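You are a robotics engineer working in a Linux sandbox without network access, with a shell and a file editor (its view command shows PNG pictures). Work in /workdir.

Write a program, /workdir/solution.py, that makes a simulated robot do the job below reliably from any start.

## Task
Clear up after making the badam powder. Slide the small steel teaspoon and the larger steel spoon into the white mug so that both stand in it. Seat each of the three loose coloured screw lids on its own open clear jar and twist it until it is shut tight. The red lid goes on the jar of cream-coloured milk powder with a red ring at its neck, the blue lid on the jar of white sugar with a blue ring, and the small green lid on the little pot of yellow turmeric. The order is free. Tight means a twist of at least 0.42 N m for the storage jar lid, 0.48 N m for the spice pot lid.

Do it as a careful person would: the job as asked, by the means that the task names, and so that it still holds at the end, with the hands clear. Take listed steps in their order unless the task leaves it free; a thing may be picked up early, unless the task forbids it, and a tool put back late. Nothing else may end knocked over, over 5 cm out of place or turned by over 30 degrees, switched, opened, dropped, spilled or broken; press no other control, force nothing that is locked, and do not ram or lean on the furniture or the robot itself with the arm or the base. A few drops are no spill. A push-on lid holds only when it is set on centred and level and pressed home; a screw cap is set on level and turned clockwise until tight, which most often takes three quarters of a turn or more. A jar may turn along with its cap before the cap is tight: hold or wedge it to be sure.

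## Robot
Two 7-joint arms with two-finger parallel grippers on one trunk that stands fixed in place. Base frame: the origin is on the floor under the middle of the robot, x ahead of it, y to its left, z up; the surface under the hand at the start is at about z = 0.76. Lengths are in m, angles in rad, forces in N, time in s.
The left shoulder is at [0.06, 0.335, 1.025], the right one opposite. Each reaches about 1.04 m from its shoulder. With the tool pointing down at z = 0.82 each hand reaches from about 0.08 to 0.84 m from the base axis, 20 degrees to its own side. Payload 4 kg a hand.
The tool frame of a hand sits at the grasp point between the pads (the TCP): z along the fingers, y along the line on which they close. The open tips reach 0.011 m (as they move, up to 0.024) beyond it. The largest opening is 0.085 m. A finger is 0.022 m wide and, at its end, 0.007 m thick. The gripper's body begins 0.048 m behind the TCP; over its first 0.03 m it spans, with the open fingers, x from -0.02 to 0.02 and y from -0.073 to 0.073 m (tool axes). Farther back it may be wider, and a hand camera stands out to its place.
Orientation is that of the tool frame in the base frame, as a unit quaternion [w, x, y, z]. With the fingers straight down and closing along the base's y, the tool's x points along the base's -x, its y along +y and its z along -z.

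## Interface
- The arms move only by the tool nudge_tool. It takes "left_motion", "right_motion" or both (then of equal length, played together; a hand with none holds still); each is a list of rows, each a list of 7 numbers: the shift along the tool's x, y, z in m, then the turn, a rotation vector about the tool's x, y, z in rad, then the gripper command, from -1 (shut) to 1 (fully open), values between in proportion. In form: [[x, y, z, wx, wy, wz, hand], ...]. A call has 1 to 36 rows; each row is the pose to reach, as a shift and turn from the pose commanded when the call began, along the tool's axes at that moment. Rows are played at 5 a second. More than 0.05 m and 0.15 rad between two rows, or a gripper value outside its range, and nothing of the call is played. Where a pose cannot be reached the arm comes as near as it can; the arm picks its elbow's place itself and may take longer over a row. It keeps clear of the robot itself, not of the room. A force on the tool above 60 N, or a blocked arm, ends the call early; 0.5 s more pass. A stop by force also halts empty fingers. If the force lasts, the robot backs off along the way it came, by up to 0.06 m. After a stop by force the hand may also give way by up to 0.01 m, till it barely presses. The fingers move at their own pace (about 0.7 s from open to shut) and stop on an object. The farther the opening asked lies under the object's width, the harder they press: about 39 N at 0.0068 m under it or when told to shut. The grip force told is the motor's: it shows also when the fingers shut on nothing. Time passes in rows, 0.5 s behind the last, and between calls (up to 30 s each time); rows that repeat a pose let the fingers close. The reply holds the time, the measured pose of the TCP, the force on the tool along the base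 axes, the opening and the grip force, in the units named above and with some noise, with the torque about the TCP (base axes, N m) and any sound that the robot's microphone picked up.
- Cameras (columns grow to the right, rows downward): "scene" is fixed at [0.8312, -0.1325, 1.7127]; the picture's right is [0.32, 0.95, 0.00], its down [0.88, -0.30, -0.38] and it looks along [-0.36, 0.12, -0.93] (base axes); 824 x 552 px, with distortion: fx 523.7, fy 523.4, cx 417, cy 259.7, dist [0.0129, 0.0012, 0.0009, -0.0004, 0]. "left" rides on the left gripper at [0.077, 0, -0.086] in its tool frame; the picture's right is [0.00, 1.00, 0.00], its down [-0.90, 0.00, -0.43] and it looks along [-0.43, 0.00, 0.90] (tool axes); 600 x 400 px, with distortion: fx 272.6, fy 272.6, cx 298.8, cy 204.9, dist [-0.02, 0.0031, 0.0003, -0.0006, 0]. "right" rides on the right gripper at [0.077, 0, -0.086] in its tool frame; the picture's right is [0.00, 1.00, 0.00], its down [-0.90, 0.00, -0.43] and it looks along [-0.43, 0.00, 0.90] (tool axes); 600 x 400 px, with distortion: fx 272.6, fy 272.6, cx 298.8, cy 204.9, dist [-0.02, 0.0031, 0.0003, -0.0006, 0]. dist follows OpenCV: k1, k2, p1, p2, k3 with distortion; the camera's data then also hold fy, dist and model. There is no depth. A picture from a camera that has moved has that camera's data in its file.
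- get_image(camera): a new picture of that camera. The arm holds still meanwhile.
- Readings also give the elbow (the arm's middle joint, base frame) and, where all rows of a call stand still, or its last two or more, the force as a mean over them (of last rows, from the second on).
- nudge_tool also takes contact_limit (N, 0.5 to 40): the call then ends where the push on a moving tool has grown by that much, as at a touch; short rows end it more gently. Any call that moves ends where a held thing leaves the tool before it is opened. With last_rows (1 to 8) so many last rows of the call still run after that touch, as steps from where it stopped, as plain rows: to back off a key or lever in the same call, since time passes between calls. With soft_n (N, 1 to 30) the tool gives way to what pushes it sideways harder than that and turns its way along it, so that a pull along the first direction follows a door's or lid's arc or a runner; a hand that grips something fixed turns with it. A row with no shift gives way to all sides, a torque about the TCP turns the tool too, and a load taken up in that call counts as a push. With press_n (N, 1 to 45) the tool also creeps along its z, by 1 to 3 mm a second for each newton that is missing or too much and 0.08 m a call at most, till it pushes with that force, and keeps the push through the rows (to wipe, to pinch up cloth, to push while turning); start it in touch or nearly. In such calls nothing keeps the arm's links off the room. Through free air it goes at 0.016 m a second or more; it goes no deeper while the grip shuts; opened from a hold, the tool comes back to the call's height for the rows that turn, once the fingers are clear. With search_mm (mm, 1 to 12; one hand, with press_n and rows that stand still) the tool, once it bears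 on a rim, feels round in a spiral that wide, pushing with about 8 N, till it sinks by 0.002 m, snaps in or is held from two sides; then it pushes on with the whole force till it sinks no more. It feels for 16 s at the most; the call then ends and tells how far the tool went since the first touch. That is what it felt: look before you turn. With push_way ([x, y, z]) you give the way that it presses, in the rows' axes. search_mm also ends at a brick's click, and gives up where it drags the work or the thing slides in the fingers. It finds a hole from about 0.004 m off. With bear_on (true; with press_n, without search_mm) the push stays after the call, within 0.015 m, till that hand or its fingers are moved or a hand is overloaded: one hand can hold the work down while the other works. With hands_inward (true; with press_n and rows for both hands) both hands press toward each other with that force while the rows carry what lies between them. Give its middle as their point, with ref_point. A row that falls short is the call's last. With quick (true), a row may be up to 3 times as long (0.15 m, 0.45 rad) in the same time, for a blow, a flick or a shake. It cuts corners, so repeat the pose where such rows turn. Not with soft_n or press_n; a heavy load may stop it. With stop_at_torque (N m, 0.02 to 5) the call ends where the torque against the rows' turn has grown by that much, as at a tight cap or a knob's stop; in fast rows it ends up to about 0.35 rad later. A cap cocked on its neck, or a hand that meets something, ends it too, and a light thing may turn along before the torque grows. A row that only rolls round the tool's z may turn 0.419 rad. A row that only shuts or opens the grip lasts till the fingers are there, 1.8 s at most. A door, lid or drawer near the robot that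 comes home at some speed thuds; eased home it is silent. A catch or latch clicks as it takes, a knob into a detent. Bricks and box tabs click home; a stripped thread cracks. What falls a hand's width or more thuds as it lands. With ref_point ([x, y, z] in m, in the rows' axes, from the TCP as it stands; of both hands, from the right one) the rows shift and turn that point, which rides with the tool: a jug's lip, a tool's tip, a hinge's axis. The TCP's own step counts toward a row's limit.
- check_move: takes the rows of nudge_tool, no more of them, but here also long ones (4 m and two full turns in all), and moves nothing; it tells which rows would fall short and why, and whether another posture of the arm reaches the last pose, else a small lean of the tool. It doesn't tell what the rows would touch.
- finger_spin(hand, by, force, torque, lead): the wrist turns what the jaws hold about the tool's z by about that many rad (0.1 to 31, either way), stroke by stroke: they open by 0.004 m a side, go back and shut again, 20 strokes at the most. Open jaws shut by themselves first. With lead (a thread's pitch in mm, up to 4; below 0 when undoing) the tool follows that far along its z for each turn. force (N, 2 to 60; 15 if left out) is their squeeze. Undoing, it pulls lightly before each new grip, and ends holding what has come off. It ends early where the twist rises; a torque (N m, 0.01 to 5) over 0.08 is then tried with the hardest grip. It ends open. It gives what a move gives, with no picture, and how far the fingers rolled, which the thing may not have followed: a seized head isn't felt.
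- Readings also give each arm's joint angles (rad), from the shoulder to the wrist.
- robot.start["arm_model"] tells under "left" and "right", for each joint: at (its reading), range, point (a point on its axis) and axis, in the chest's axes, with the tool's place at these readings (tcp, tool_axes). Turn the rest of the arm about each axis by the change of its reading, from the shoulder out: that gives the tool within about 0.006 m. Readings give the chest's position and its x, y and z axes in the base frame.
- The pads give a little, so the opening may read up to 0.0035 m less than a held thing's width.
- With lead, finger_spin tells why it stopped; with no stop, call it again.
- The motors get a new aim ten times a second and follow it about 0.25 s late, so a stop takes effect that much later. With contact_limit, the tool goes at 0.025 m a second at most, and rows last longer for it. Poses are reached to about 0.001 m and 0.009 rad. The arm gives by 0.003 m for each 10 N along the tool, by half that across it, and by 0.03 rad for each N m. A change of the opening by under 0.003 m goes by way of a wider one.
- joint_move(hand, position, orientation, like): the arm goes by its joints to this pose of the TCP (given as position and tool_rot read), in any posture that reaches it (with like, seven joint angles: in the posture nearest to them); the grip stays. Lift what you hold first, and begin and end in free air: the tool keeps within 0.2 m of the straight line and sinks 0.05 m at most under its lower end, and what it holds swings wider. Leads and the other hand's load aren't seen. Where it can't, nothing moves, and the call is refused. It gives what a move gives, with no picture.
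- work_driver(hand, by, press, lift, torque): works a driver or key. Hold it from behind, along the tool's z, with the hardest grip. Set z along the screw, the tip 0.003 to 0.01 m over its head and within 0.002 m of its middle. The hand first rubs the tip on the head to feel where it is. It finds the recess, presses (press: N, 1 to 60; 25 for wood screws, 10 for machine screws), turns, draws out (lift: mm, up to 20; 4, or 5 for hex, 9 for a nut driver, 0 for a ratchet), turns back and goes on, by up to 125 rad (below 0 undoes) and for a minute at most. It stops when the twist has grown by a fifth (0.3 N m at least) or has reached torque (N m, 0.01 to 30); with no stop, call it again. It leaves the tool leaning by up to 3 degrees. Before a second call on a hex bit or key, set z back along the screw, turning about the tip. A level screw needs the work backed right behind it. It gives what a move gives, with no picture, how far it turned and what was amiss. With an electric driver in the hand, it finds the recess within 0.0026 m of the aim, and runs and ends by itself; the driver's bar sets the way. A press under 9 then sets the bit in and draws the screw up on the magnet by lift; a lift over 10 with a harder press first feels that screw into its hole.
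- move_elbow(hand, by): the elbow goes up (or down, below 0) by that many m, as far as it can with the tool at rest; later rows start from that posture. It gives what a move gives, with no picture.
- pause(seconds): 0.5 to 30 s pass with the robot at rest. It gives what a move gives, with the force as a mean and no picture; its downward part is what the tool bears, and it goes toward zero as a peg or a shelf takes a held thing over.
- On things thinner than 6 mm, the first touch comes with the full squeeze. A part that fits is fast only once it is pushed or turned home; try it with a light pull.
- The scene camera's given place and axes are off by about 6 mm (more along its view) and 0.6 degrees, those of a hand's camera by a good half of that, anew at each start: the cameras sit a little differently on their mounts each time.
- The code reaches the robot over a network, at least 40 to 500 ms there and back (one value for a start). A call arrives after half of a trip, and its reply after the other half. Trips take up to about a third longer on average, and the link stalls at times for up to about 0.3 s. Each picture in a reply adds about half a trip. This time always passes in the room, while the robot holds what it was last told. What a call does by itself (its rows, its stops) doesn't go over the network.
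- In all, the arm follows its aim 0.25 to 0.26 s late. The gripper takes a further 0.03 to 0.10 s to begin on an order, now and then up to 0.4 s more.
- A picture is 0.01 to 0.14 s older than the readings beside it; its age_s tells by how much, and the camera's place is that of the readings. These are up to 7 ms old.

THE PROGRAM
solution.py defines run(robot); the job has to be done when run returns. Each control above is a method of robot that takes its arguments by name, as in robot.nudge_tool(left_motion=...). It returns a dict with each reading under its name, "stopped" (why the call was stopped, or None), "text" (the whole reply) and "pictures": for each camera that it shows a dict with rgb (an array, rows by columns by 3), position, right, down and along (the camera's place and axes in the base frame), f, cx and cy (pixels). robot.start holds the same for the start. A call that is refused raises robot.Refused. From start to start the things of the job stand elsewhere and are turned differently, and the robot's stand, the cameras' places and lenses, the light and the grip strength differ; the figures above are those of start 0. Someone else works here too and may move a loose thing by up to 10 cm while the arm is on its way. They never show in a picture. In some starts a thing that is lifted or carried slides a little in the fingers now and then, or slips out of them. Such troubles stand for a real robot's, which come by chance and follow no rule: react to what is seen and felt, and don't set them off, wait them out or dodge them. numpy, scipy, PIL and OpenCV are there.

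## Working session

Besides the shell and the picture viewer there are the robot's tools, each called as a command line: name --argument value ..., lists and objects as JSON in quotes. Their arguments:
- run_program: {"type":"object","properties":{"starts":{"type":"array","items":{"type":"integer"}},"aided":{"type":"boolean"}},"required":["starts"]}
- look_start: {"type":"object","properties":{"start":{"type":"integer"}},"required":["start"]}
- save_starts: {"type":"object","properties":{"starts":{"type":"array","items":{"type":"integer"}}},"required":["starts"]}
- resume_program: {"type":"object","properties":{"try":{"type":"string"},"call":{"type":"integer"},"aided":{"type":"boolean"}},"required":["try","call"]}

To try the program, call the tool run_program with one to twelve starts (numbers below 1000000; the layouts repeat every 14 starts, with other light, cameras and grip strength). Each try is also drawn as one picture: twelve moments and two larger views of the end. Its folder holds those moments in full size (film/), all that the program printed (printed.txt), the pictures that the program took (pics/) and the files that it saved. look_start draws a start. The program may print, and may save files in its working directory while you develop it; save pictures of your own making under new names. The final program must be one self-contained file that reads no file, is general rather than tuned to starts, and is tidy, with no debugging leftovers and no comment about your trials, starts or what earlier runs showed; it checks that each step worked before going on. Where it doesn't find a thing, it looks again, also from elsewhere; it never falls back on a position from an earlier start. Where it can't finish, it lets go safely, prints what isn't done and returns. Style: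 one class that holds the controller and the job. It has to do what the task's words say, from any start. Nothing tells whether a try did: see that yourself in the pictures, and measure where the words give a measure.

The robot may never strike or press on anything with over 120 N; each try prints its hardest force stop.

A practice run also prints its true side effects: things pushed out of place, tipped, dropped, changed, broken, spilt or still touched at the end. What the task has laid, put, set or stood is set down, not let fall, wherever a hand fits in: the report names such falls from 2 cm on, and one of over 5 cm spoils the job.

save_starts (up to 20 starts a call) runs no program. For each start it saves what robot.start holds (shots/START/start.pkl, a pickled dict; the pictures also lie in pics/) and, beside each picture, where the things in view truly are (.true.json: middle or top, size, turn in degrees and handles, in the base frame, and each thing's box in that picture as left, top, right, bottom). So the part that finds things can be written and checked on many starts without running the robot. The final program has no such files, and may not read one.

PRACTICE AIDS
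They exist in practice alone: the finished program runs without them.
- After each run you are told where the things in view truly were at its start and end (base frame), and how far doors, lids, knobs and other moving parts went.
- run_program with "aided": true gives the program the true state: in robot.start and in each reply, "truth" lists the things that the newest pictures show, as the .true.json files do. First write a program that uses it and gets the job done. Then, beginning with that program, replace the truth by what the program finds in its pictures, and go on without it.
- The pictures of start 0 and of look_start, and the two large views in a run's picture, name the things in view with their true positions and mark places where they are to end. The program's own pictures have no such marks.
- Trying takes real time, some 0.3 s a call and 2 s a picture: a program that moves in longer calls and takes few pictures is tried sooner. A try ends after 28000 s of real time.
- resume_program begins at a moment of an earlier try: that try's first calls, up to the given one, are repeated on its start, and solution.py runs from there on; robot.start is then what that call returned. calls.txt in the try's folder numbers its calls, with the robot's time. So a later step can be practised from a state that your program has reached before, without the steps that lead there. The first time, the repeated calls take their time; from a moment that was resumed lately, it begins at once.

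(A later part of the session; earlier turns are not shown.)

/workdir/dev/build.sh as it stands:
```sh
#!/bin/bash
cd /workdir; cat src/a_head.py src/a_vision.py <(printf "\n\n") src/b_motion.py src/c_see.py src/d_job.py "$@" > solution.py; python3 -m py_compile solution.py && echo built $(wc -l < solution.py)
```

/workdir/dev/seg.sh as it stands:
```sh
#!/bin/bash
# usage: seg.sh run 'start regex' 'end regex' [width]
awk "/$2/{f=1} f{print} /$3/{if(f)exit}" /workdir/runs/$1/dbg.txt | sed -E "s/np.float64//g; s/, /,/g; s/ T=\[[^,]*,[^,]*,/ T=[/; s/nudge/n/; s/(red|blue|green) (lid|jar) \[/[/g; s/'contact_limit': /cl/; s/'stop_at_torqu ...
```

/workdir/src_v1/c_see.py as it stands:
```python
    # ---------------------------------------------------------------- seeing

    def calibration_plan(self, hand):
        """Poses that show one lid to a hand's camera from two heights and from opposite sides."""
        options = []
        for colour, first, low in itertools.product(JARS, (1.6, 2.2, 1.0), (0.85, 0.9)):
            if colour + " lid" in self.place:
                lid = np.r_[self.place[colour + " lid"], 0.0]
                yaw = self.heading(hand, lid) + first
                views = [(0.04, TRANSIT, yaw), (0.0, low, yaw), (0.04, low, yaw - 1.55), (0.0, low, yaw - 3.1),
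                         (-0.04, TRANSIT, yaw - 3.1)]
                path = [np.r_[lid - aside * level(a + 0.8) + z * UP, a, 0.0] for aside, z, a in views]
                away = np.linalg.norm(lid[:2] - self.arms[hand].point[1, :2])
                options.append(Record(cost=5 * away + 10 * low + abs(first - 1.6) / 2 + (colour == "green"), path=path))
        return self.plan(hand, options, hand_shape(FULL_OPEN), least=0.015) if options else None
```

run_program --starts '[0,12]' --aided true

```text
start 0: the program ran to its end; ended at 550 s after 216 calls; force stops 0; side effects: none; picture: runs/024_start0/film.png
truly, at the start (base frame, m): teaspoon middle [0.587, -0.018, 0.767], turned -85.0 degrees; mug top [0.878, 0.071, 0.767], turned 170.0 degrees; spoon middle [0.484, 0.117, 0.769], turned -168.0 degrees; storage jar middle [0.67, 0.0, 0.821], turned -90.0 degrees; storage jar middle [0.68, 0.2, 0.821], turned -90.0 degrees; spice pot middle [0.645, -0.185, 0.804], turned 155.0 degrees; storage jar lid middle [0.5, -0.12, 0.767], turned -90.0 degrees; spice pot lid middle [0.55, -0.27, 0.767], turned -90.0 degrees; storage jar lid middle [0.53, 0.3, 0.767], turned -90.0 degrees; big grinder jar lid middle [0.721, -0.346, 0.78], turned -70.0 degrees; mug middle [0.86, 0.074, 0.807], turned 170.0 degrees
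truly, at the end (base frame, m): teaspoon middle [0.587, -0.018, 0.767], turned -85.0 degrees; mug top [0.878, 0.071, 0.767], turned 170.0 degrees; spoon middle [0.484, 0.117, 0.769], turned -168.0 degrees; storage jar middle [0.67, 0.0, 0.821], turned -90.0 degrees; storage jar middle [0.68, 0.2, 0.821], turned -90.0 degrees; spice pot middle [0.645, -0.185, 0.804], turned 155.0 degrees; storage jar lid middle [0.565, 0.476, 0.767], turned -165.0 degrees; spice pot lid middle [0.55, -0.27, 0.767], turned -90.0 degrees
truly, parts that move: kitchen scale tare button slides from 0 (shut) to 2 (open) mm: -0 at the start, -0 to -0 on the way, -0 at the end; dial turns from 0 (shut) to 355 (open) degrees: 0 at the start, 0 to 0 on the way, 0 at the end
Setback no way was found to handle the green lid
Setback no way was found to handle the green lid
Setback no way was found to handle the green lid
Setback no way was found to handle the green lid

start 12: the program ran to its end; ended at 727 s after 295 calls; force stops 0; side effects: none; picture: runs/024_start12/film.png
truly, at the start (base frame, m): teaspoon middle [0.552, 0.059, 0.767], turned 89.0 degrees; mug top [0.899, 0.042, 0.767], turned 16.0 degrees; spoon middle [0.529, 0.171, 0.769], turned 2.0 degrees; storage jar middle [0.72, 0.05, 0.821], turned -90.0 degrees; storage jar middle [0.73, 0.25, 0.821], turned -90.0 degrees; spice pot middle [0.784, -0.147, 0.804], turned -2.0 degrees; storage jar lid middle [0.55, -0.07, 0.767], turned -90.0 degrees; spice pot lid middle [0.6, -0.22, 0.767], turned -90.0 degrees; storage jar lid middle [0.58, 0.35, 0.767], turned -90.0 degrees
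truly, at the end (base frame, m): teaspoon middle [0.552, 0.059, 0.767], turned 89.0 degrees; mug top [0.899, 0.042, 0.767], turned 16.0 degrees; spoon middle [0.529, 0.171, 0.769], turned 2.0 degrees; storage jar middle [0.72, 0.05, 0.821], turned -90.0 degrees; storage jar middle [0.73, 0.25, 0.821], turned -90.0 degrees; spice pot middle [0.784, -0.147, 0.804], turned -2.0 degrees; storage jar lid middle [0.561, 0.438, 0.767], turned -118.0 degrees; spice pot lid middle [0.572, -0.281, 0.767], turned -131.0 degrees
truly, parts that move: kitchen scale tare button slides from 0 (shut) to 2 (open) mm: -0 at the start, -0 to -0 on the way, -0 at the end; dial turns from 0 (shut) to 355 (open) degrees: 0 at the start, 0 to 0 on the way, 0 at the end; mixer speed dial turns from 0 (shut) to 120 (open) degrees: 0 at the start, 0 to 0 on the way, 0 at the end; mixer pulse button slides from 0 (shut) to 4 (open) mm: -0 at the start, -0 to -0 on the way, -0 at the end
```

```bash
cd /workdir; for r in 024_start0 024_start12; do echo $r; grep -E "=== flip|UPSIDE|PRINT" runs/$r/dbg.txt | paste -sd' ' | sed 's/=== /\n/g'; done; dev/seg.sh 024_start12 '=== flip green 1' '=== flip green 2' 200 | grep -v spot
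```

```text
024_start0

flip green 0 PRINT Setback no way was found to handle the green lid 
flip green 1 PRINT Setback no way was found to handle the green lid 
flip green 2 PRINT Setback no way was found to handle the green lid 
flip green 3 PRINT Setback no way was found to handle the green lid 
flip red 0 UPSIDE False 0 
flip red 1 UPSIDE True 180 
flip red 2 UPSIDE False 0 
flip red 3 UPSIDE True 180 
flip blue 0 UPSIDE False 0 
flip blue 1 UPSIDE True 180 
flip blue 2 UPSIDE False 0 
flip blue 3 UPSIDE True 180
024_start12

flip green 0 UPSIDE False 0 
flip green 1 UPSIDE True 180 
flip green 2 UPSIDE False 0 
flip green 3 UPSIDE True 180 
flip red 0 UPSIDE False 0 
flip red 1 UPSIDE True 180 
flip red 2 UPSIDE False 0 
flip red 3 UPSIDE True 180 
flip blue 0 UPSIDE False 0 
flip blue 1 UPSIDE True 180 
flip blue 2 UPSIDE False 0 
flip blue 3 UPSIDE True 180
=== flip green 1
[52] 126.2 joint r p=[ .5743 -.2379 .9897] y=.90 pi=.20 F=[.2,.2,.8] T=[.02] o=.0701 g=.0 dq=.00 | [.575,-.236,.767] y147 t180
[53] 127.6 n r p=[ .5751 -.2374 .9079] y=.90 pi=.20 F=[.1,-.3,.0] T=[-.02] o=.0853 g=.1 | [.575,-.236,.767] y147 t180
[54] picture right
[55] 129.4 n r p=[ .5752 -.2386 .8273] y=.90 pi=.20 F=[-.3,-.3,.3] T=[.01] o=.0853 g=.0 | [.575,-.236,.767] y147 t180
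[56] picture right
 plan {'cost': (1.719),'yaw': (.905),'pitch': (.2),'sweep': (1.3),'gap': (.044)} right
[57] picture right
UPSIDE True 180
[58] 130.7 n r p=[ .5688 -.2436 .867 ] y=.90 pi=.20 F=[.6,-.2,-.5] T=[.01] o=.0853 g=.0 | [.575,-.236,.767] y147 t180
[59] 132.1 n r p=[ .5697 -.2456 .989 ] y=.90 pi=.20 F=[.3,-.5,-.5] T=[.0] o=.0848 g=.0 | [.575,-.236,.767] y147 t180
[60] 134.8 joint r p=[ .3108 -.4534 1.0595] y=.00 pi=.25 F=[-.7,-.7,-.2] T=[-.01] o=.0853 g=.0 dq=.01 | [.575,-.236,.767] y147 t180
[61] 141.0 joint r p=[ .5668 -.233 .9897] y=2.79 pi=-.80 F=[.3,.4,-.5] T=[-.01] o=.0853 g=.1 dq=.06 | [.575,-.236,.767] y147 t180
[62] 143.6 n r p=[ .5661 -.2344 .805 ] y=2.79 pi=-.80 F=[.0,.1,.3] T=[.0] o=.0679 g=.0 | [.575,-.236,.767] y147 t180
[63] 144.8 n r p=[ .5667 -.2334 .8028] y=2.79 pi=-.80 F=[.2,.2,.2] T=[.02] o=.0679 g=.0 | [.575,-.236,.767] y147 t180
[64] 146.2 n r p=[ .5674 -.2325 .7824] y=2.79 pi=-.80 F=[.4,.5,-.2] T=[.02] o=.0679 g=.1 {cl3} | [.575,-.236,.767] y147 t180
[65] 147.7 n r p=[ .5675 -.2326 .7825] y=2.79 pi=-.80 F=[-.4,-.1,.8] T=[.04] o=.0497 g=25.3 | [.576,-.236,.768] y147 t180
[66] 149.1 n r p=[ .567 -.233 .8637] y=2.79 pi=-.80 F=[-1.0,.1,.1] T=[-.01] o=.0497 g=24.4 | [.575,-.236,.849] y147 t180 in[ 5. -. 16.]
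[67] 155.3 n r p=[ .5738 -.2513 .8034] y=1.19 pi=1.25 F=[-.4,-.5,.9] T=[-.01] o=.0497 g=24.9 | [.58,-.235,.803] y-85 t63 in[ 5. -. 17.]
[68] 157.0 n r p=[ .5735 -.2516 .7861] y=1.19 pi=1.25 F=[-1.4,.1,1.4] T=[-.01] o=.0497 g=24.5 {cl2} | [.58,-.235,.785] y-85 t63 in[ 5. -. 17.] stop
[69] 158.0 n r p=[ .5735 -.2516 .7861] y=1.19 pi=1.25 F=[-.1,-.7,-.4] T=[.0] o=.0703 g=.1 | [.578,-.241,.767] y-99 t0
[70] 160.6 n r p=[ .5483 -.3202 .807 ] y=1.19 pi=1.25 F=[.2,.4,-1.1] T=[.03] o=.0703 g=.1 | [.578,-.241,.767] y-99 t0
[71] 161.6 n r p=[ .5326 -.3544 .8212] y=1.19 pi=1.25 F=[-.1,.5,.2] T=[.02] o=.0703 g=.1 | [.578,-.241,.767] y-99 t0
[72] 163.5 n r p=[ .5344 -.3553 .9923] y=1.19 pi=1.25 F=[.4,.3,.7] T=[-.01] o=.0703 g=.1 | [.578,-.241,.767] y-99 t0
[73] 168.6 joint r p=[ .3108 -.4526 1.0601] y=.00 pi=.25 F=[.2,-.2,.4] T=[-.02] o=.0703 g=.0 dq=.02 | [.578,-.241,.767] y-99 t0
[74] picture scene
=== flip green 2
```

```bash
cd /workdir && dev/build.sh dev/logged.py
```

```text
built 1448
```

run_program --starts '[104,108,110,103,112,113,114,115,116,117,118,119]' --aided true

```text
start 104: the program ran to its end; ended at 531 s after 278 calls; force stops 0; side effects: none; picture: runs/025_start104/film.png
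truly, at the start (base frame, m): teaspoon middle [0.414, 0.022, 0.767], turned 117.0 degrees; mug top [0.927, 0.244, 0.767], turned -78.0 degrees; spoon middle [0.383, 0.276, 0.769], turned 81.0 degrees; storage jar middle [0.62, 0.0, 0.821], turned -90.0 degrees; storage jar middle [0.63, 0.2, 0.821], turned -90.0 degrees; spice pot middle [0.558, -0.171, 0.804], turned 162.0 degrees; storage jar lid middle [0.45, -0.12, 0.767], turned -90.0 degrees; storage jar lid middle [0.48, 0.3, 0.767], turned -90.0 degrees; spice pot lid middle [0.5, -0.27, 0.767], turned -90.0 degrees
truly, at the end (base frame, m): teaspoon middle [0.951, 0.232, 0.833], turned -179.0 degrees; mug top [0.927, 0.244, 0.767], turned -78.0 degrees; spoon middle [0.955, 0.248, 0.844], turned 171.0 degrees; storage jar middle [0.618, 0.007, 0.821], turned -87.0 degrees; storage jar middle [0.629, 0.202, 0.821], turned -86.0 degrees; spice pot middle [0.562, -0.164, 0.804], turned 151.0 degrees; storage jar lid middle [0.629, 0.202, 0.879], turned 14.0 degrees; spice pot lid middle [0.562, -0.164, 0.844], turned 3.0 degrees; dial middle [0.67, -0.525, 0.808], turned to 0.0 degrees (shut 0.0, open 355.0)
truly, parts that move: dial turns from 0 (shut) to 355 (open) degrees: 0 at the start, 0 to 0 on the way, 0 at the end; kitchen scale tare button slides from 0 (shut) to 2 (open) mm: -0 at the start, -0 to -0 on the way, -0 at the end; mixer speed dial turns from 0 (shut) to 120 (open) degrees: 0 at the start, 0 to 0 on the way, 0 at the end; mixer pulse button slides from 0 (shut) to 4 (open) mm: -0 at the start, -0 to -0 on the way, -0 at the end; mixer motor coupler turns from 0 (shut) to 360 (open) degrees: -0 at the start, -0 to -0 on the way, -0 at the end
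Setback: the left hand stopped short: stopped in row 6 (left hand): the held thing left the tool; the commanded pose is now the measured one.

start 108: the program ran to its end; ended at 627 s after 316 calls; force stops 0; side effects: none; picture: runs/025_start108/film.png
truly, at the start (base frame, m): teaspoon middle [0.516, 0.042, 0.767], turned -16.0 degrees; mug top [0.914, 0.176, 0.767], turned 131.0 degrees; spoon middle [0.461, 0.149, 0.769], turned 6.0 degrees; storage jar middle [0.67, 0.05, 0.821], turned -90.0 degrees; storage jar middle [0.68, 0.25, 0.821], turned -90.0 degrees; spice pot middle [0.723, -0.146, 0.804], turned 101.0 degrees; storage jar lid middle [0.53, 0.35, 0.767], turned -90.0 degrees; storage jar lid middle [0.5, -0.07, 0.767], turned -90.0 degrees; spice pot lid middle [0.55, -0.22, 0.767], turned -90.0 degrees; big grinder jar lid middle [0.721, -0.296, 0.78], turned -70.0 degrees
truly, at the end (base frame, m): teaspoon middle [0.932, 0.171, 0.826], turned -150.0 degrees; mug top [0.914, 0.176, 0.767], turned 131.0 degrees; spoon middle [0.941, 0.17, 0.843], turned 155.0 degrees; storage jar middle [0.671, 0.053, 0.821], turned -89.0 degrees; storage jar middle [0.678, 0.254, 0.821], turned -86.0 degrees; spice pot middle [0.725, -0.139, 0.804], turned 99.0 degrees
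truly, parts that move: kitchen scale tare button slides from 0 (shut) to 2 (open) mm: -0 at the start, -0 to -0 on the way, -0 at the end; dial turns from 0 (shut) to 355 (open) degrees: 0 at the start, 0 to 0 on the way, 0 at the end
Setback: joint_move was refused: it found no way there; nothing moved.

start 110: the program ran to its end; ended at 556 s after 284 calls; force stops 0; side effects: none; picture: runs/025_start110/film.png
truly, at the start (base frame, m): teaspoon middle [0.552, 0.059, 0.767], turned 89.0 degrees; mug top [0.899, 0.042, 0.767], turned 16.0 degrees; spoon middle [0.529, 0.171, 0.769], turned 2.0 degrees; storage jar middle [0.72, 0.05, 0.821], turned -90.0 degrees; storage jar middle [0.73, 0.25, 0.821], turned -90.0 degrees; spice pot middle [0.784, -0.147, 0.804], turned -2.0 degrees; spice pot lid middle [0.6, -0.22, 0.767], turned -90.0 degrees; storage jar lid middle [0.55, -0.07, 0.767], turned -90.0 degrees; storage jar lid middle [0.58, 0.35, 0.767], turned -90.0 degrees; big grinder jar lid middle [0.771, -0.296, 0.78], turned -70.0 degrees; dial middle [0.77, -0.475, 0.808], turned to 0.0 degrees (shut 0.0, open 355.0)
truly, at the end (base frame, m): teaspoon middle [0.91, 0.022, 0.831], turned 157.0 degrees; mug top [0.899, 0.042, 0.767], turned 16.0 degrees; spoon middle [0.929, 0.04, 0.845], turned 157.0 degrees; storage jar middle [0.72, 0.052, 0.821], turned -92.0 degrees; storage jar middle [0.727, 0.25, 0.821], turned -85.0 degrees; spice pot middle [0.788, -0.144, 0.804], turned -11.0 degrees
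truly, parts that move: dial turns from 0 (shut) to 355 (open) degrees: 0 at the start, 0 to 0 on the way, 0 at the end; kitchen scale tare button slides from 0 (shut) to 2 (open) mm: -0 at the start, -0 to -0 on the way, -0 at the end; mixer speed dial turns from 0 (shut) to 120 (open) degrees: 0 at the start, 0 to 0 on the way, 0 at the end; mixer pulse button slides from 0 (shut) to 4 (open) mm: -0 at the start, -0 to -0 on the way, -0 at the end

start 103: the program ran to its end; ended at 491 s after 266 calls; force stops 0; side effects: none; picture: runs/025_start103/film.png
truly, at the start (base frame, m): teaspoon middle [0.447, 0.034, 0.767], turned -179.0 degrees; mug top [0.93, 0.022, 0.767], turned -120.0 degrees; spoon middle [0.514, 0.182, 0.769], turned 176.0 degrees; storage jar middle [0.67, 0.0, 0.821], turned -90.0 degrees; storage jar middle [0.68, 0.2, 0.821], turned -90.0 degrees; spice pot middle [0.738, -0.188, 0.804], turned -9.0 degrees; storage jar lid middle [0.5, -0.12, 0.767], turned -90.0 degrees; spice pot lid middle [0.55, -0.27, 0.767], turned -90.0 degrees; storage jar lid middle [0.53, 0.3, 0.767], turned -90.0 degrees; big grinder jar lid middle [0.721, -0.346, 0.78], turned -70.0 degrees
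truly, at the end (base frame, m): teaspoon middle [0.943, 0.007, 0.829], turned -172.0 degrees; mug top [0.93, 0.022, 0.767], turned -120.0 degrees; spoon middle [0.956, 0.019, 0.843], turned 175.0 degrees; storage jar middle [0.668, 0.009, 0.821], turned -85.0 degrees; storage jar middle [0.677, 0.203, 0.821], turned -86.0 degrees; spice pot middle [0.743, -0.183, 0.804], turned -15.0 degrees
truly, parts that move: kitchen scale tare button slides from 0 (shut) to 2 (open) mm: -0 at the start, -0 to -0 on the way, -0 at the end; dial turns from 0 (shut) to 355 (open) degrees: 0 at the start, 0 to 0 on the way, 0 at the end; mixer speed dial turns from 0 (shut) to 120 (open) degrees: 0 at the start, 0 to 0 on the way, 0 at the end; mixer pulse button slides from 0 (shut) to 4 (open) mm: -0 at the start, -0 to -0 on the way, -0 at the end; mixer motor coupler turns from 0 (shut) to 360 (open) degrees: -0 at the start, -0 to -0 on the way, -0 at the end

start 112: the program ran to its end; ended at 610 s after 324 calls; force stops 0; side effects: none; picture: runs/025_start112/film.png
truly, at the start (base frame, m): teaspoon middle [0.587, -0.018, 0.767], turned -85.0 degrees; mug top [0.878, 0.071, 0.767], turned 170.0 degrees; spoon middle [0.484, 0.117, 0.769], turned -168.0 degrees; storage jar middle [0.67, 0.0, 0.821], turned -90.0 degrees; storage jar middle [0.68, 0.2, 0.821], turned -90.0 degrees; spice pot middle [0.645, -0.185, 0.804], turned 155.0 degrees; storage jar lid middle [0.53, 0.3, 0.767], turned -90.0 degrees; storage jar lid middle [0.5, -0.12, 0.767], turned -90.0 degrees; spice pot lid middle [0.55, -0.27, 0.767], turned -90.0 degrees
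truly, at the end (base frame, m): teaspoon middle [0.898, 0.058, 0.831], turned 173.0 degrees; mug top [0.878, 0.071, 0.767], turned 170.0 degrees; spoon middle [0.905, 0.076, 0.845], turned 171.0 degrees; storage jar middle [0.669, 0.006, 0.821], turned -91.0 degrees; storage jar middle [0.681, 0.205, 0.821], turned -84.0 degrees; spice pot middle [0.648, -0.178, 0.804], turned 151.0 degrees
truly, parts that move: kitchen scale tare button slides from 0 (shut) to 2 (open) mm: -0 at the start, -0 to -0 on the way, -0 at the end; dial turns from 0 (shut) to 355 (open) degrees: 0 at the start, 0 to 0 on the way, 0 at the end; mixer speed dial turns from 0 (shut) to 120 (open) degrees: 0 at the start, 0 to 0 on the way, 0 at the end; mixer pulse button slides from 0 (shut) to 4 (open) mm: -0 at the start, -0 to -0 on the way, -0 at the end; mixer motor coupler turns from 0 (shut) to 360 (open) degrees: -0 at the start, -0 to -0 on the way, -0 at the end
Setback: joint_move was refused: it found no way there; nothing moved.
Setback: the left hand stopped short: stopped in row 4 (left hand): the held thing left the tool; the commanded pose is now the measured one.

start 113: the program ran to its end; ended at 714 s after 337 calls; force stops 0; side effects: none; picture: runs/025_start113/film.png
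truly, at the start (base frame, m): teaspoon middle [0.476, -0.055, 0.767], turned 87.0 degrees; mug top [0.859, 0.166, 0.767], turned 19.0 degrees; spoon middle [0.481, 0.276, 0.769], turned 79.0 degrees; storage jar middle [0.72, 0.05, 0.821], turned -90.0 degrees; storage jar middle [0.73, 0.25, 0.821], turned -90.0 degrees; spice pot middle [0.689, -0.115, 0.804], turned 107.0 degrees; storage jar lid middle [0.55, -0.07, 0.767], turned -90.0 degrees; spice pot lid middle [0.6, -0.22, 0.767], turned -90.0 degrees; storage jar lid middle [0.58, 0.35, 0.767], turned -90.0 degrees; big grinder jar lid middle [0.771, -0.296, 0.78], turned -70.0 degrees
truly, at the end (base frame, m): teaspoon middle [0.875, 0.155, 0.829], turned -158.0 degrees; mug top [0.859, 0.166, 0.767], turned 19.0 degrees; spoon middle [0.887, 0.171, 0.844], turned 174.0 degrees; storage jar middle [0.721, 0.052, 0.821], turned -91.0 degrees; storage jar middle [0.727, 0.252, 0.821], turned -84.0 degrees; spice pot middle [0.692, -0.109, 0.804], turned 96.0 degrees
truly, parts that move: kitchen scale tare button slides from 0 (shut) to 2 (open) mm: -0 at the start, -0 to -0 on the way, -0 at the end; dial turns from 0 (shut) to 355 (open) degrees: 0 at the start, 0 to 0 on the way, 0 at the end; mixer speed dial turns from 0 (shut) to 120 (open) degrees: 0 at the start, 0 to 0 on the way, 0 at the end; mixer pulse button slides from 0 (shut) to 4 (open) mm: -0 at the start, -0 to -0 on the way, -0 at the end
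Setback: the spoon is not to be seen where it was.
Setback: the spoon does not go into the mug.

start 114: the program ran to its end; ended at 503 s after 262 calls; force stops 0; side effects: none; picture: runs/025_start114/film.png
truly, at the start (base frame, m): teaspoon middle [0.386, -0.063, 0.767], turned -22.0 degrees; mug top [0.88, -0.057, 0.767], turned 21.0 degrees; spoon middle [0.43, 0.083, 0.769], turned 143.0 degrees; storage jar middle [0.62, -0.05, 0.821], turned -90.0 degrees; storage jar middle [0.63, 0.15, 0.821], turned -90.0 degrees; spice pot middle [0.676, -0.224, 0.804], turned -12.0 degrees; spice pot lid middle [0.5, -0.32, 0.767], turned -90.0 degrees; storage jar lid middle [0.45, -0.17, 0.767], turned -90.0 degrees; storage jar lid middle [0.48, 0.25, 0.767], turned -90.0 degrees; big grinder jar lid middle [0.671, -0.396, 0.78], turned -70.0 degrees; dial middle [0.67, -0.575, 0.808], turned to 0.0 degrees (shut 0.0, open 355.0); kitchen timer middle [0.67, -0.575, 0.777], turned -100.0 degrees
truly, at the end (base frame, m): teaspoon middle [0.894, -0.074, 0.83], turned 173.0 degrees; mug top [0.88, -0.057, 0.767], turned 21.0 degrees; spoon middle [0.908, -0.063, 0.844], turned 153.0 degrees; storage jar middle [0.618, -0.043, 0.821], turned -98.0 degrees; storage jar middle [0.631, 0.156, 0.821], turned -86.0 degrees; spice pot middle [0.678, -0.216, 0.804], turned -15.0 degrees
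truly, parts that move: dial turns from 0 (shut) to 355 (open) degrees: 0 at the start, 0 to 0 on the way, 0 at the end; kitchen scale tare button slides from 0 (shut) to 2 (open) mm: -0 at the start, -0 to -0 on the way, -0 at the end; mixer speed dial turns from 0 (shut) to 120 (open) degrees: 0 at the start, 0 to 0 on the way, 0 at the end; mixer pulse button slides from 0 (shut) to 4 (open) mm: -0 at the start, -0 to -0 on the way, -0 at the end
While clearing the hands: joint_move was refused: it found no way there; nothing moved.

start 115: the program ran to its end; ended at 576 s after 259 calls; force stops 0; side effects: none; picture: runs/025_start115/film.png
truly, at the start (base frame, m): teaspoon middle [0.378, 0.178, 0.767], turned -135.0 degrees; mug top [0.862, 0.039, 0.767], turned 120.0 degrees; spoon middle [0.356, 0.368, 0.769], turned -87.0 degrees; storage jar middle [0.62, 0.0, 0.821], turned -90.0 degrees; storage jar middle [0.63, 0.2, 0.821], turned -90.0 degrees; spice pot middle [0.586, -0.149, 0.804], turned -52.0 degrees; spice pot lid middle [0.5, -0.27, 0.767], turned -90.0 degrees; storage jar lid middle [0.48, 0.3, 0.767], turned -90.0 degrees; storage jar lid middle [0.45, -0.12, 0.767], turned -90.0 degrees; big grinder jar lid middle [0.671, -0.346, 0.78], turned -70.0 degrees; dial middle [0.67, -0.525, 0.808], turned to 0.0 degrees (shut 0.0, open 355.0); kitchen timer middle [0.67, -0.525, 0.777], turned -100.0 degrees; mixer speed dial middle [0.812, -0.456, 0.832], turned to 0.0 degrees (shut 0.0, open 120.0)
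truly, at the end (base frame, m): teaspoon middle [0.851, 0.479, 0.796], turned -169.0 degrees; mug top [0.862, 0.039, 0.767], turned 120.0 degrees; spoon middle [1.016, 0.463, 0.793], turned 177.0 degrees; storage jar middle [0.62, 0.005, 0.821], turned -90.0 degrees; storage jar middle [0.63, 0.2, 0.821], turned -99.0 degrees; spice pot middle [0.59, -0.142, 0.804], turned -54.0 degrees; storage jar lid middle [0.63, 0.2, 0.879], turned -1.0 degrees; dial middle [0.67, -0.525, 0.808], turned to 0.0 degrees (shut 0.0, open 355.0)
truly, parts that move: dial turns from 0 (shut) to 355 (open) degrees: 0 at the start, 0 to 0 on the way, 0 at the end; mixer speed dial turns from 0 (shut) to 120 (open) degrees: 0 at the start, 0 to 0 on the way, 0 at the end; kitchen scale tare button slides from 0 (shut) to 2 (open) mm: -0 at the start, -0 to -0 on the way, -0 at the end; mixer pulse button slides from 0 (shut) to 4 (open) mm: -0 at the start, -0 to -0 on the way, -0 at the end; mixer motor coupler turns from 0 (shut) to 360 (open) degrees: -0 at the start, -0 to -0 on the way, -0 at the end

start 116: the program ran to its end; ended at 505 s after 257 calls; force stops 0; side effects: none; picture: runs/025_start116/film.png
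truly, at the start (base frame, m): teaspoon middle [0.467, 0.057, 0.767], turned 133.0 degrees; mug top [0.94, 0.107, 0.767], turned 147.0 degrees; spoon middle [0.5, 0.15, 0.769], turned 0.0 degrees; storage jar middle [0.67, 0.0, 0.821], turned -90.0 degrees; storage jar middle [0.68, 0.2, 0.821], turned -90.0 degrees; spice pot middle [0.604, -0.156, 0.804], turned -129.0 degrees; storage jar lid middle [0.5, -0.12, 0.767], turned -90.0 degrees; storage jar lid middle [0.53, 0.3, 0.767], turned -90.0 degrees; spice pot lid middle [0.55, -0.27, 0.767], turned -90.0 degrees
truly, at the end (base frame, m): teaspoon middle [0.948, 0.094, 0.826], turned 171.0 degrees; mug top [0.94, 0.107, 0.767], turned 147.0 degrees; spoon middle [0.97, 0.107, 0.845], turned 161.0 degrees; storage jar middle [0.667, 0.008, 0.821], turned -99.0 degrees; storage jar middle [0.679, 0.205, 0.821], turned -89.0 degrees; spice pot middle [0.604, -0.151, 0.804], turned -132.0 degrees
truly, parts that move: kitchen scale tare button slides from 0 (shut) to 2 (open) mm: -0 at the start, -0 to -0 on the way, -0 at the end; dial turns from 0 (shut) to 355 (open) degrees: 0 at the start, 0 to 0 on the way, 0 at the end; mixer speed dial turns from 0 (shut) to 120 (open) degrees: 0 at the start, 0 to 0 on the way, 0 at the end; mixer pulse button slides from 0 (shut) to 4 (open) mm: -0 at the start, -0 to -0 on the way, -0 at the end; mixer motor coupler turns from 0 (shut) to 360 (open) degrees: -0 at the start, -0 to -0 on the way, -0 at the end

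start 117: the program ran to its end; ended at 625 s after 335 calls; force stops 0; side effects: none; picture: runs/025_start117/film.png
truly, at the start (base frame, m): teaspoon middle [0.447, 0.034, 0.767], turned -179.0 degrees; mug top [0.93, 0.022, 0.767], turned -120.0 degrees; spoon middle [0.514, 0.182, 0.769], turned 176.0 degrees; storage jar middle [0.67, 0.0, 0.821], turned -90.0 degrees; storage jar middle [0.68, 0.2, 0.821], turned -90.0 degrees; spice pot middle [0.738, -0.188, 0.804], turned -9.0 degrees; storage jar lid middle [0.5, -0.12, 0.767], turned -90.0 degrees; spice pot lid middle [0.55, -0.27, 0.767], turned -90.0 degrees; storage jar lid middle [0.53, 0.3, 0.767], turned -90.0 degrees
truly, at the end (base frame, m): teaspoon middle [0.95, 0.003, 0.834], turned 164.0 degrees; mug top [0.93, 0.022, 0.767], turned -120.0 degrees; spoon middle [0.945, 0.044, 0.844], turned -140.0 degrees; storage jar middle [0.665, 0.007, 0.821], turned -89.0 degrees; storage jar middle [0.675, 0.202, 0.821], turned -87.0 degrees; spice pot middle [0.737, -0.182, 0.804], turned -17.0 degrees
truly, parts that move: kitchen scale tare button slides from 0 (shut) to 2 (open) mm: -0 at the start, -0 to -0 on the way, -0 at the end; dial turns from 0 (shut) to 355 (open) degrees: 0 at the start, 0 to 0 on the way, 0 at the end; mixer speed dial turns from 0 (shut) to 120 (open) degrees: 0 at the start, 0 to 0 on the way, 0 at the end; mixer pulse button slides from 0 (shut) to 4 (open) mm: -0 at the start, -0 to -0 on the way, -0 at the end; mixer motor coupler turns from 0 (shut) to 360 (open) degrees: -0 at the start, -0 to -0 on the way, -0 at the end
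Setback: the left hand stopped short: stopped in row 7 (left hand): the held thing left the tool; the commanded pose is now the measured one.
Setback: the left hand stopped short: stopped in row 1 (left hand): the held thing left the tool; the commanded pose is now the measured one.
Setback: the right arm stopped on its way: stopped (right hand): the held thing left the tool; the commanded pose is now the measured one.

start 118: the program ran to its end; ended at 514 s after 274 calls; force stops 0; side effects: none; picture: runs/025_start118/film.png
truly, at the start (base frame, m): teaspoon middle [0.414, 0.022, 0.767], turned 117.0 degrees; mug top [0.927, 0.244, 0.767], turned -78.0 degrees; spoon middle [0.383, 0.276, 0.769], turned 81.0 degrees; storage jar middle [0.62, 0.0, 0.821], turned -90.0 degrees; storage jar middle [0.63, 0.2, 0.821], turned -90.0 degrees; spice pot middle [0.558, -0.171, 0.804], turned 162.0 degrees; storage jar lid middle [0.48, 0.3, 0.767], turned -90.0 degrees; storage jar lid middle [0.45, -0.12, 0.767], turned -90.0 degrees; spice pot lid middle [0.5, -0.27, 0.767], turned -90.0 degrees
truly, at the end (base frame, m): teaspoon middle [0.848, 0.49, 0.798], turned -141.0 degrees; mug top [0.927, 0.244, 0.767], turned -78.0 degrees; spoon middle [0.868, 0.511, 0.8], turned -167.0 degrees; storage jar middle [0.615, 0.009, 0.821], turned -86.0 degrees; storage jar middle [0.633, 0.207, 0.821], turned -93.0 degrees; spice pot middle [0.558, -0.164, 0.804], turned 160.0 degrees; spice pot lid middle [0.558, -0.164, 0.844], turned 10.0 degrees; storage jar lid middle [0.633, 0.207, 0.879], turned 7.0 degrees; dial middle [0.67, -0.525, 0.808], turned to 0.0 degrees (shut 0.0, open 355.0)
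truly, parts that move: dial turns from 0 (shut) to 355 (open) degrees: 0 at the start, 0 to 0 on the way, 0 at the end; kitchen scale tare button slides from 0 (shut) to 2 (open) mm: -0 at the start, -0 to -0 on the way, -0 at the end; mixer speed dial turns from 0 (shut) to 120 (open) degrees: 0 at the start, 0 to 0 on the way, 0 at the end; mixer pulse button slides from 0 (shut) to 4 (open) mm: -0 at the start, -0 to -0 on the way, -0 at the end; mixer motor coupler turns from 0 (shut) to 360 (open) degrees: -0 at the start, -0 to -0 on the way, -0 at the end

start 119: the program ran to its end; ended at 514 s after 260 calls; force stops 0; side effects: none; picture: runs/025_start119/film.png
truly, at the start (base frame, m): teaspoon middle [0.469, 0.084, 0.767], turned 106.0 degrees; mug top [0.906, 0.189, 0.767], turned 154.0 degrees; spoon middle [0.5, 0.2, 0.769], turned 0.0 degrees; storage jar middle [0.67, 0.05, 0.821], turned -90.0 degrees; storage jar middle [0.68, 0.25, 0.821], turned -90.0 degrees; spice pot middle [0.662, -0.135, 0.804], turned 25.0 degrees; storage jar lid middle [0.5, -0.07, 0.767], turned -90.0 degrees; spice pot lid middle [0.55, -0.22, 0.767], turned -90.0 degrees; storage jar lid middle [0.53, 0.35, 0.767], turned -90.0 degrees
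truly, at the end (base frame, m): teaspoon middle [0.919, 0.177, 0.827], turned -167.0 degrees; spoon middle [0.937, 0.19, 0.846], turned 161.0 degrees; storage jar middle [0.672, 0.051, 0.821], turned -90.0 degrees; storage jar middle [0.679, 0.254, 0.821], turned -88.0 degrees; spice pot middle [0.666, -0.128, 0.804], turned 23.0 degrees; storage jar lid middle [0.679, 0.254, 0.879], turned 14.0 degrees
truly, parts that move: kitchen scale tare button slides from 0 (shut) to 2 (open) mm: -0 at the start, -0 to -0 on the way, -0 at the end; dial turns from 0 (shut) to 355 (open) degrees: 0 at the start, 0 to 0 on the way, 0 at the end; mixer speed dial turns from 0 (shut) to 120 (open) degrees: 0 at the start, 0 to 0 on the way, 0 at the end; mixer pulse button slides from 0 (shut) to 4 (open) mm: -0 at the start, -0 to -0 on the way, -0 at the end; mixer motor coupler turns from 0 (shut) to 360 (open) degrees: -0 at the start, -0 to -0 on the way, -0 at the end; mixer seat pin slides from 0 (shut) to 3 (open) mm: -0 at the start, -0 to -0 on the way, -0 at the end
```

```bash
cd /workdir && for r in 115 118; do echo $r; grep -n "spot mug" runs/025_start$r/dbg.txt | cut -c1-120; done; grep -h "spot mug" runs/02[235]*/dbg.txt | grep " 0.45 " | awk '{print $(NF-1),$NF}' | sort | uniq -c; python3 dev/summ.py 025
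```

```text
115
10:     spot mug 0.45 err [ 59.3 395. ] scores [0.96 1.  ]
54:     spot mug 0.04 err [ 63.  396.9] scores [0.92 1.  ]
140:     spot mug 0.13 err [ 63.  396.9] scores [0.91 1.  ]
223:     spot mug 0.13 err [ 63.  396.9] scores [0.91 1.  ]
247:     spot mug 0.13 err [-47.8 437.7] scores [0.62 0.73]
250:     spot mug 0.13 err [-65.6 442.2] scores [0.74 0.98]
252:     spot mug 0.13 err [-65.6 442.3] scores [0.7  0.98]
272:     spot mug 0.13 err [ 62.9 397. ] scores [0.8  0.91]
295:     spot mug 0.13 err [ 47.5 418. ] scores [0.52 0.68]
297:     spot mug 0.13 err [ 47.5 418. ] scores [0.57 0.68]
318:     spot mug 0.13 err NONE scores [0.8]
319:     spot mug 0.45 err [ 0.1 -0.6] scores [0.99 1.  ]
395:     spot mug 0.13 err [ 0.1 -0.6] scores [1. 1.]
118
10:     spot mug 0.45 err [-13.5 205.9] scores [1. 1.]
52:     spot mug 0.04 err [ -2.6 212.6] scores [0.86 1.  ]
139:     spot mug 0.13 err [ -2.6 212.6] scores [0.9 1. ]
237:     spot mug 0.13 err [ -2.6 212.6] scores [0.9 1. ]
261:     spot mug 0.13 err [-112.7  235.8] scores [0.54 0.68]
264:     spot mug 0.13 err [-130.6  238.7] scores [0.72 0.92]
267:     spot mug 0.13 err [-132.9  239.3] scores [0.74 0.98]
287:     spot mug 0.13 err [ -2.6 212.6] scores [0.88 1.  ]
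311:     spot mug 0.13 err [-121.4  230.1] scores [0.5  0.55]
314:     spot mug 0.13 err [-139.7  232.4] scores [0.66 0.86]
317:     spot mug 0.13 err [-142.7  232.4] scores [0.65 0.88]
338:     spot mug 0.13 err NONE scores [0.76]
339:     spot mug 0.45 err [-2.1  0.9] scores [1. 1.]
414:     spot mug 0.13 err [-2.1  0.9] scores [1. 1.]
     10 1. ]
     29 [1. 1.]
===== 025_start103 cpu 30.44591632
  red    maxT [0.49, 0.51, 0.58] rel 102 jarturn 5 lid [0.668, 0.009, 0.879] t0
  blue   maxT [0.54, 0.55, 0.56] rel 101 jarturn 4 lid [0.677, 0.203, 0.879] t0
  green  maxT [0.48, 0.54, 0.63] rel 21 jarturn -6 lid [0.743, -0.183, 0.844] t0
===== 025_start104 cpu 36.850482857
  red    maxT [0.53, 0.6, 0.63] rel 100 jarturn 3 lid [0.618, 0.007, 0.879] t0
  blue   maxT [0.5, 0.53, 0.57] rel 100 jarturn 4 lid [0.629, 0.202, 0.879] t0
    [165] 317.4 nudge l p=[ 0.4407 -0.0223  0.9018] y=-1.08 pi=0.01 o=0.0 g=17.7  | teaspoon [0.475, 0.04, 0.767] y76.0 t178 in[-41. -60. 134.] | mug [0.927, 0.244, 0.767] y-78.0 t0 STOP stopped in row 6 (left hand): the held thing left the tool; the commanded pos
    PRINT Setback: the left hand stopped short: stopped in row 6 (left hand): the held thing left the tool; the commanded pose is now the measured one.
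  green  maxT [0.56, 0.57, 0.64] rel 212 jarturn -11 lid [0.562, -0.164, 0.844] t0
===== 025_start108 cpu 37.165108307
  red    maxT [0.38, 0.52, 0.59] rel 99 jarturn 1 lid [0.671, 0.053, 0.879] t0
    REFUSED joint_move joint_move was refused: it found no way there; nothing moved
    PRINT Setback: joint_move was refused: it found no way there; nothing moved.
  green  maxT [0.55, 0.61, 0.71] rel 269 jarturn -2 lid [0.725, -0.139, 0.844] t0
  blue   maxT [0.32, 0.61, 0.77] rel 94 jarturn 0 lid [0.678, 0.254, 0.879] t0
===== 025_start110 cpu 33.557705777
  red    maxT [0.5, 0.56, 0.58] rel 102 jarturn -2 lid [0.72, 0.052, 0.879] t0
  blue   maxT [0.54, 0.58, 0.6] rel 100 jarturn 5 lid [0.727, 0.25, 0.879] t0
  green  maxT [0.39, 0.6, 0.67] rel 18 jarturn -9 lid [0.788, -0.144, 0.844] t0
===== 025_start112 cpu 45.379930394
  red    maxT [0.46, 0.49, 0.57] rel 104 jarturn -1 lid [0.669, 0.006, 0.879] t0
    REFUSED joint_move joint_move was refused: it found no way there; nothing moved
    PRINT Setback: joint_move was refused: it found no way there; nothing moved.
    [144] 268.8 nudge l p=[0.5545 0.0435 0.8569] y=2.14 pi=-0.01 o=0.0007 g=0.1  | teaspoon [0.564, -0.008, 0.768] y-102.0 t176 in[-47. -20.  90.] | mug [0.878, 0.071, 0.767] y170.0 t0 STOP stopped in row 4 (left hand): the held thing left the tool; the commanded 
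    PRINT Setback: the left hand stopped short: stopped in row 4 (left hand): the held thing left the tool; the commanded pose is now the measured one.
  green  maxT [0.49, 0.56, 0.63] rel 220 jarturn -4 lid [0.648, -0.178, 0.844] t0
  blue   maxT [0.51, 0.58, 0.62] rel 99 jarturn 5 lid [0.681, 0.205, 0.879] t0
===== 025_start113 cpu 44.463694748
  red    maxT [0.54, 0.59, 0.6] rel 102 jarturn -1 lid [0.721, 0.052, 0.879] t0
  blue   maxT [0.54, 0.61, 0.63] rel 134 jarturn 6 lid [0.727, 0.252, 0.879] t0
    PRINT Setback: the spoon is not to be seen where it was.
  green  maxT [0.44, 0.49, 0.67] rel 265 jarturn -11 lid [0.692, -0.109, 0.844] t0
    PRINT Setback: the spoon does not go into the mug.
===== 025_start114 cpu 31.552147088
  red    maxT [0.49, 0.5, 0.55] rel 101 jarturn -8 lid [0.618, -0.043, 0.879] t0
  blue   maxT [0.54, 0.56, 0.59] rel 101 jarturn 4 lid [0.631, 0.156, 0.879] t0
    REFUSED joint_move joint_move was refused: it found no way there; nothing moved
    PRINT While clearing the hands: joint_move was refused: it found no way there; nothing moved.
  green  maxT [0.45, 0.62, 0.65] rel 25 jarturn -3 lid [0.678, -0.216, 0.844] t0
===== 025_start115 cpu 30.534066691
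  red    maxT [0.53, 0.56, 0.59] rel 102 jarturn 0 lid [0.62, 0.005, 0.879] t0
  blue   maxT [0.48, 0.54, 0.61] rel 98 jarturn -9 lid [0.63, 0.2, 0.879] t0
  green  maxT [0.45, 0.61, 0.64] rel 63 jarturn -2 lid [0.59, -0.142, 0.844] t0
===== 025_start116 cpu 32.858547704
  red    maxT [0.38, 0.53, 0.61] rel 100 jarturn -9 lid [0.667, 0.008, 0.879] t0
  blue   maxT [0.53, 0.56, 0.59] rel 102 jarturn 1 lid [0.679, 0.205, 0.879] t0
  green  maxT [0.49, 0.58, 0.63] rel 142 jarturn -3 lid [0.604, -0.151, 0.844] t0
===== 025_start117 cpu 49.199334464
  red    maxT [0.41, 0.53, 0.59] rel 93 jarturn 1 lid [0.664, 0.007, 0.879] t0
  blue   maxT [0.56, 0.6, 0.64] rel 100 jarturn 3 lid [0.675, 0.202, 0.879] t0
    [169] 328.2 nudge l p=[0.4987 0.0348 0.9405] y=0.02 pi=0.00 o=0.0 g=27.5  | teaspoon [0.454, 0.033, 0.767] y174.0 t13 in[-45.  -0. 173.] | mug [0.93, 0.022, 0.767] y-120.0 t0 STOP stopped in row 7 (left hand): the held thing left the tool; the commanded pose i
    PRINT Setback: the left hand stopped short: stopped in row 7 (left hand): the held thing left the tool; the commanded pose is now the measured one.
    [207] 383.2 nudge l p=[0.5599 0.1809 0.7842] y=-0.60 pi=0.00 o=0.0042 g=0.4  | spoon [0.519, 0.205, 0.774] y154.0 t79 | mug [0.93, 0.022, 0.767] y-120.0 t0 STOP stopped in row 1 (left hand): the held thing left the tool; the commanded pose is now the measured 
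    PRINT Setback: the left hand stopped short: stopped in row 1 (left hand): the held thing left the tool; the commanded pose is now the measured one.
  green  maxT [0.52, 0.53, 0.72] rel 18 jarturn -8 lid [0.737, -0.182, 0.844] t0
    [282] 522.4 joint r p=[0.6624 0.0163 0.9956] y=0.21 pi=0.43 o=0.0 g=27.5  dq=0.54 | teaspoon [0.54, -0.051, 0.766] y-6.0 t176 in[-217.   39.  154.] | mug [0.93, 0.022, 0.767] y-120.0 t0 STOP stopped (right hand): the held thing left the tool; the commanded pos
    PRINT Setback: the right arm stopped on its way: stopped (right hand): the held thing left the tool; the commanded pose is now the measured one.
===== 025_start118 cpu 32.612692481
  red    maxT [0.52, 0.53, 0.58] rel 93 jarturn 4 lid [0.615, 0.009, 0.879] t0
  blue   maxT [0.44, 0.5, 0.6] rel 100 jarturn -3 lid [0.633, 0.207, 0.879] t0
  green  maxT [0.46, 0.6, 0.62] rel 210 jarturn -2 lid [0.558, -0.164, 0.844] t0
===== 025_start119 cpu 31.153601173
  red    maxT [0.34, 0.46, 0.59] rel 98 jarturn 0 lid [0.672, 0.051, 0.879] t0
  blue   maxT [0.42, 0.57, 0.58] rel 102 jarturn 2 lid [0.679, 0.254, 0.879] t0
  green  maxT [0.45, 0.58, 0.66] rel 350 jarturn -2 lid [0.666, -0.128, 0.844] t0
```

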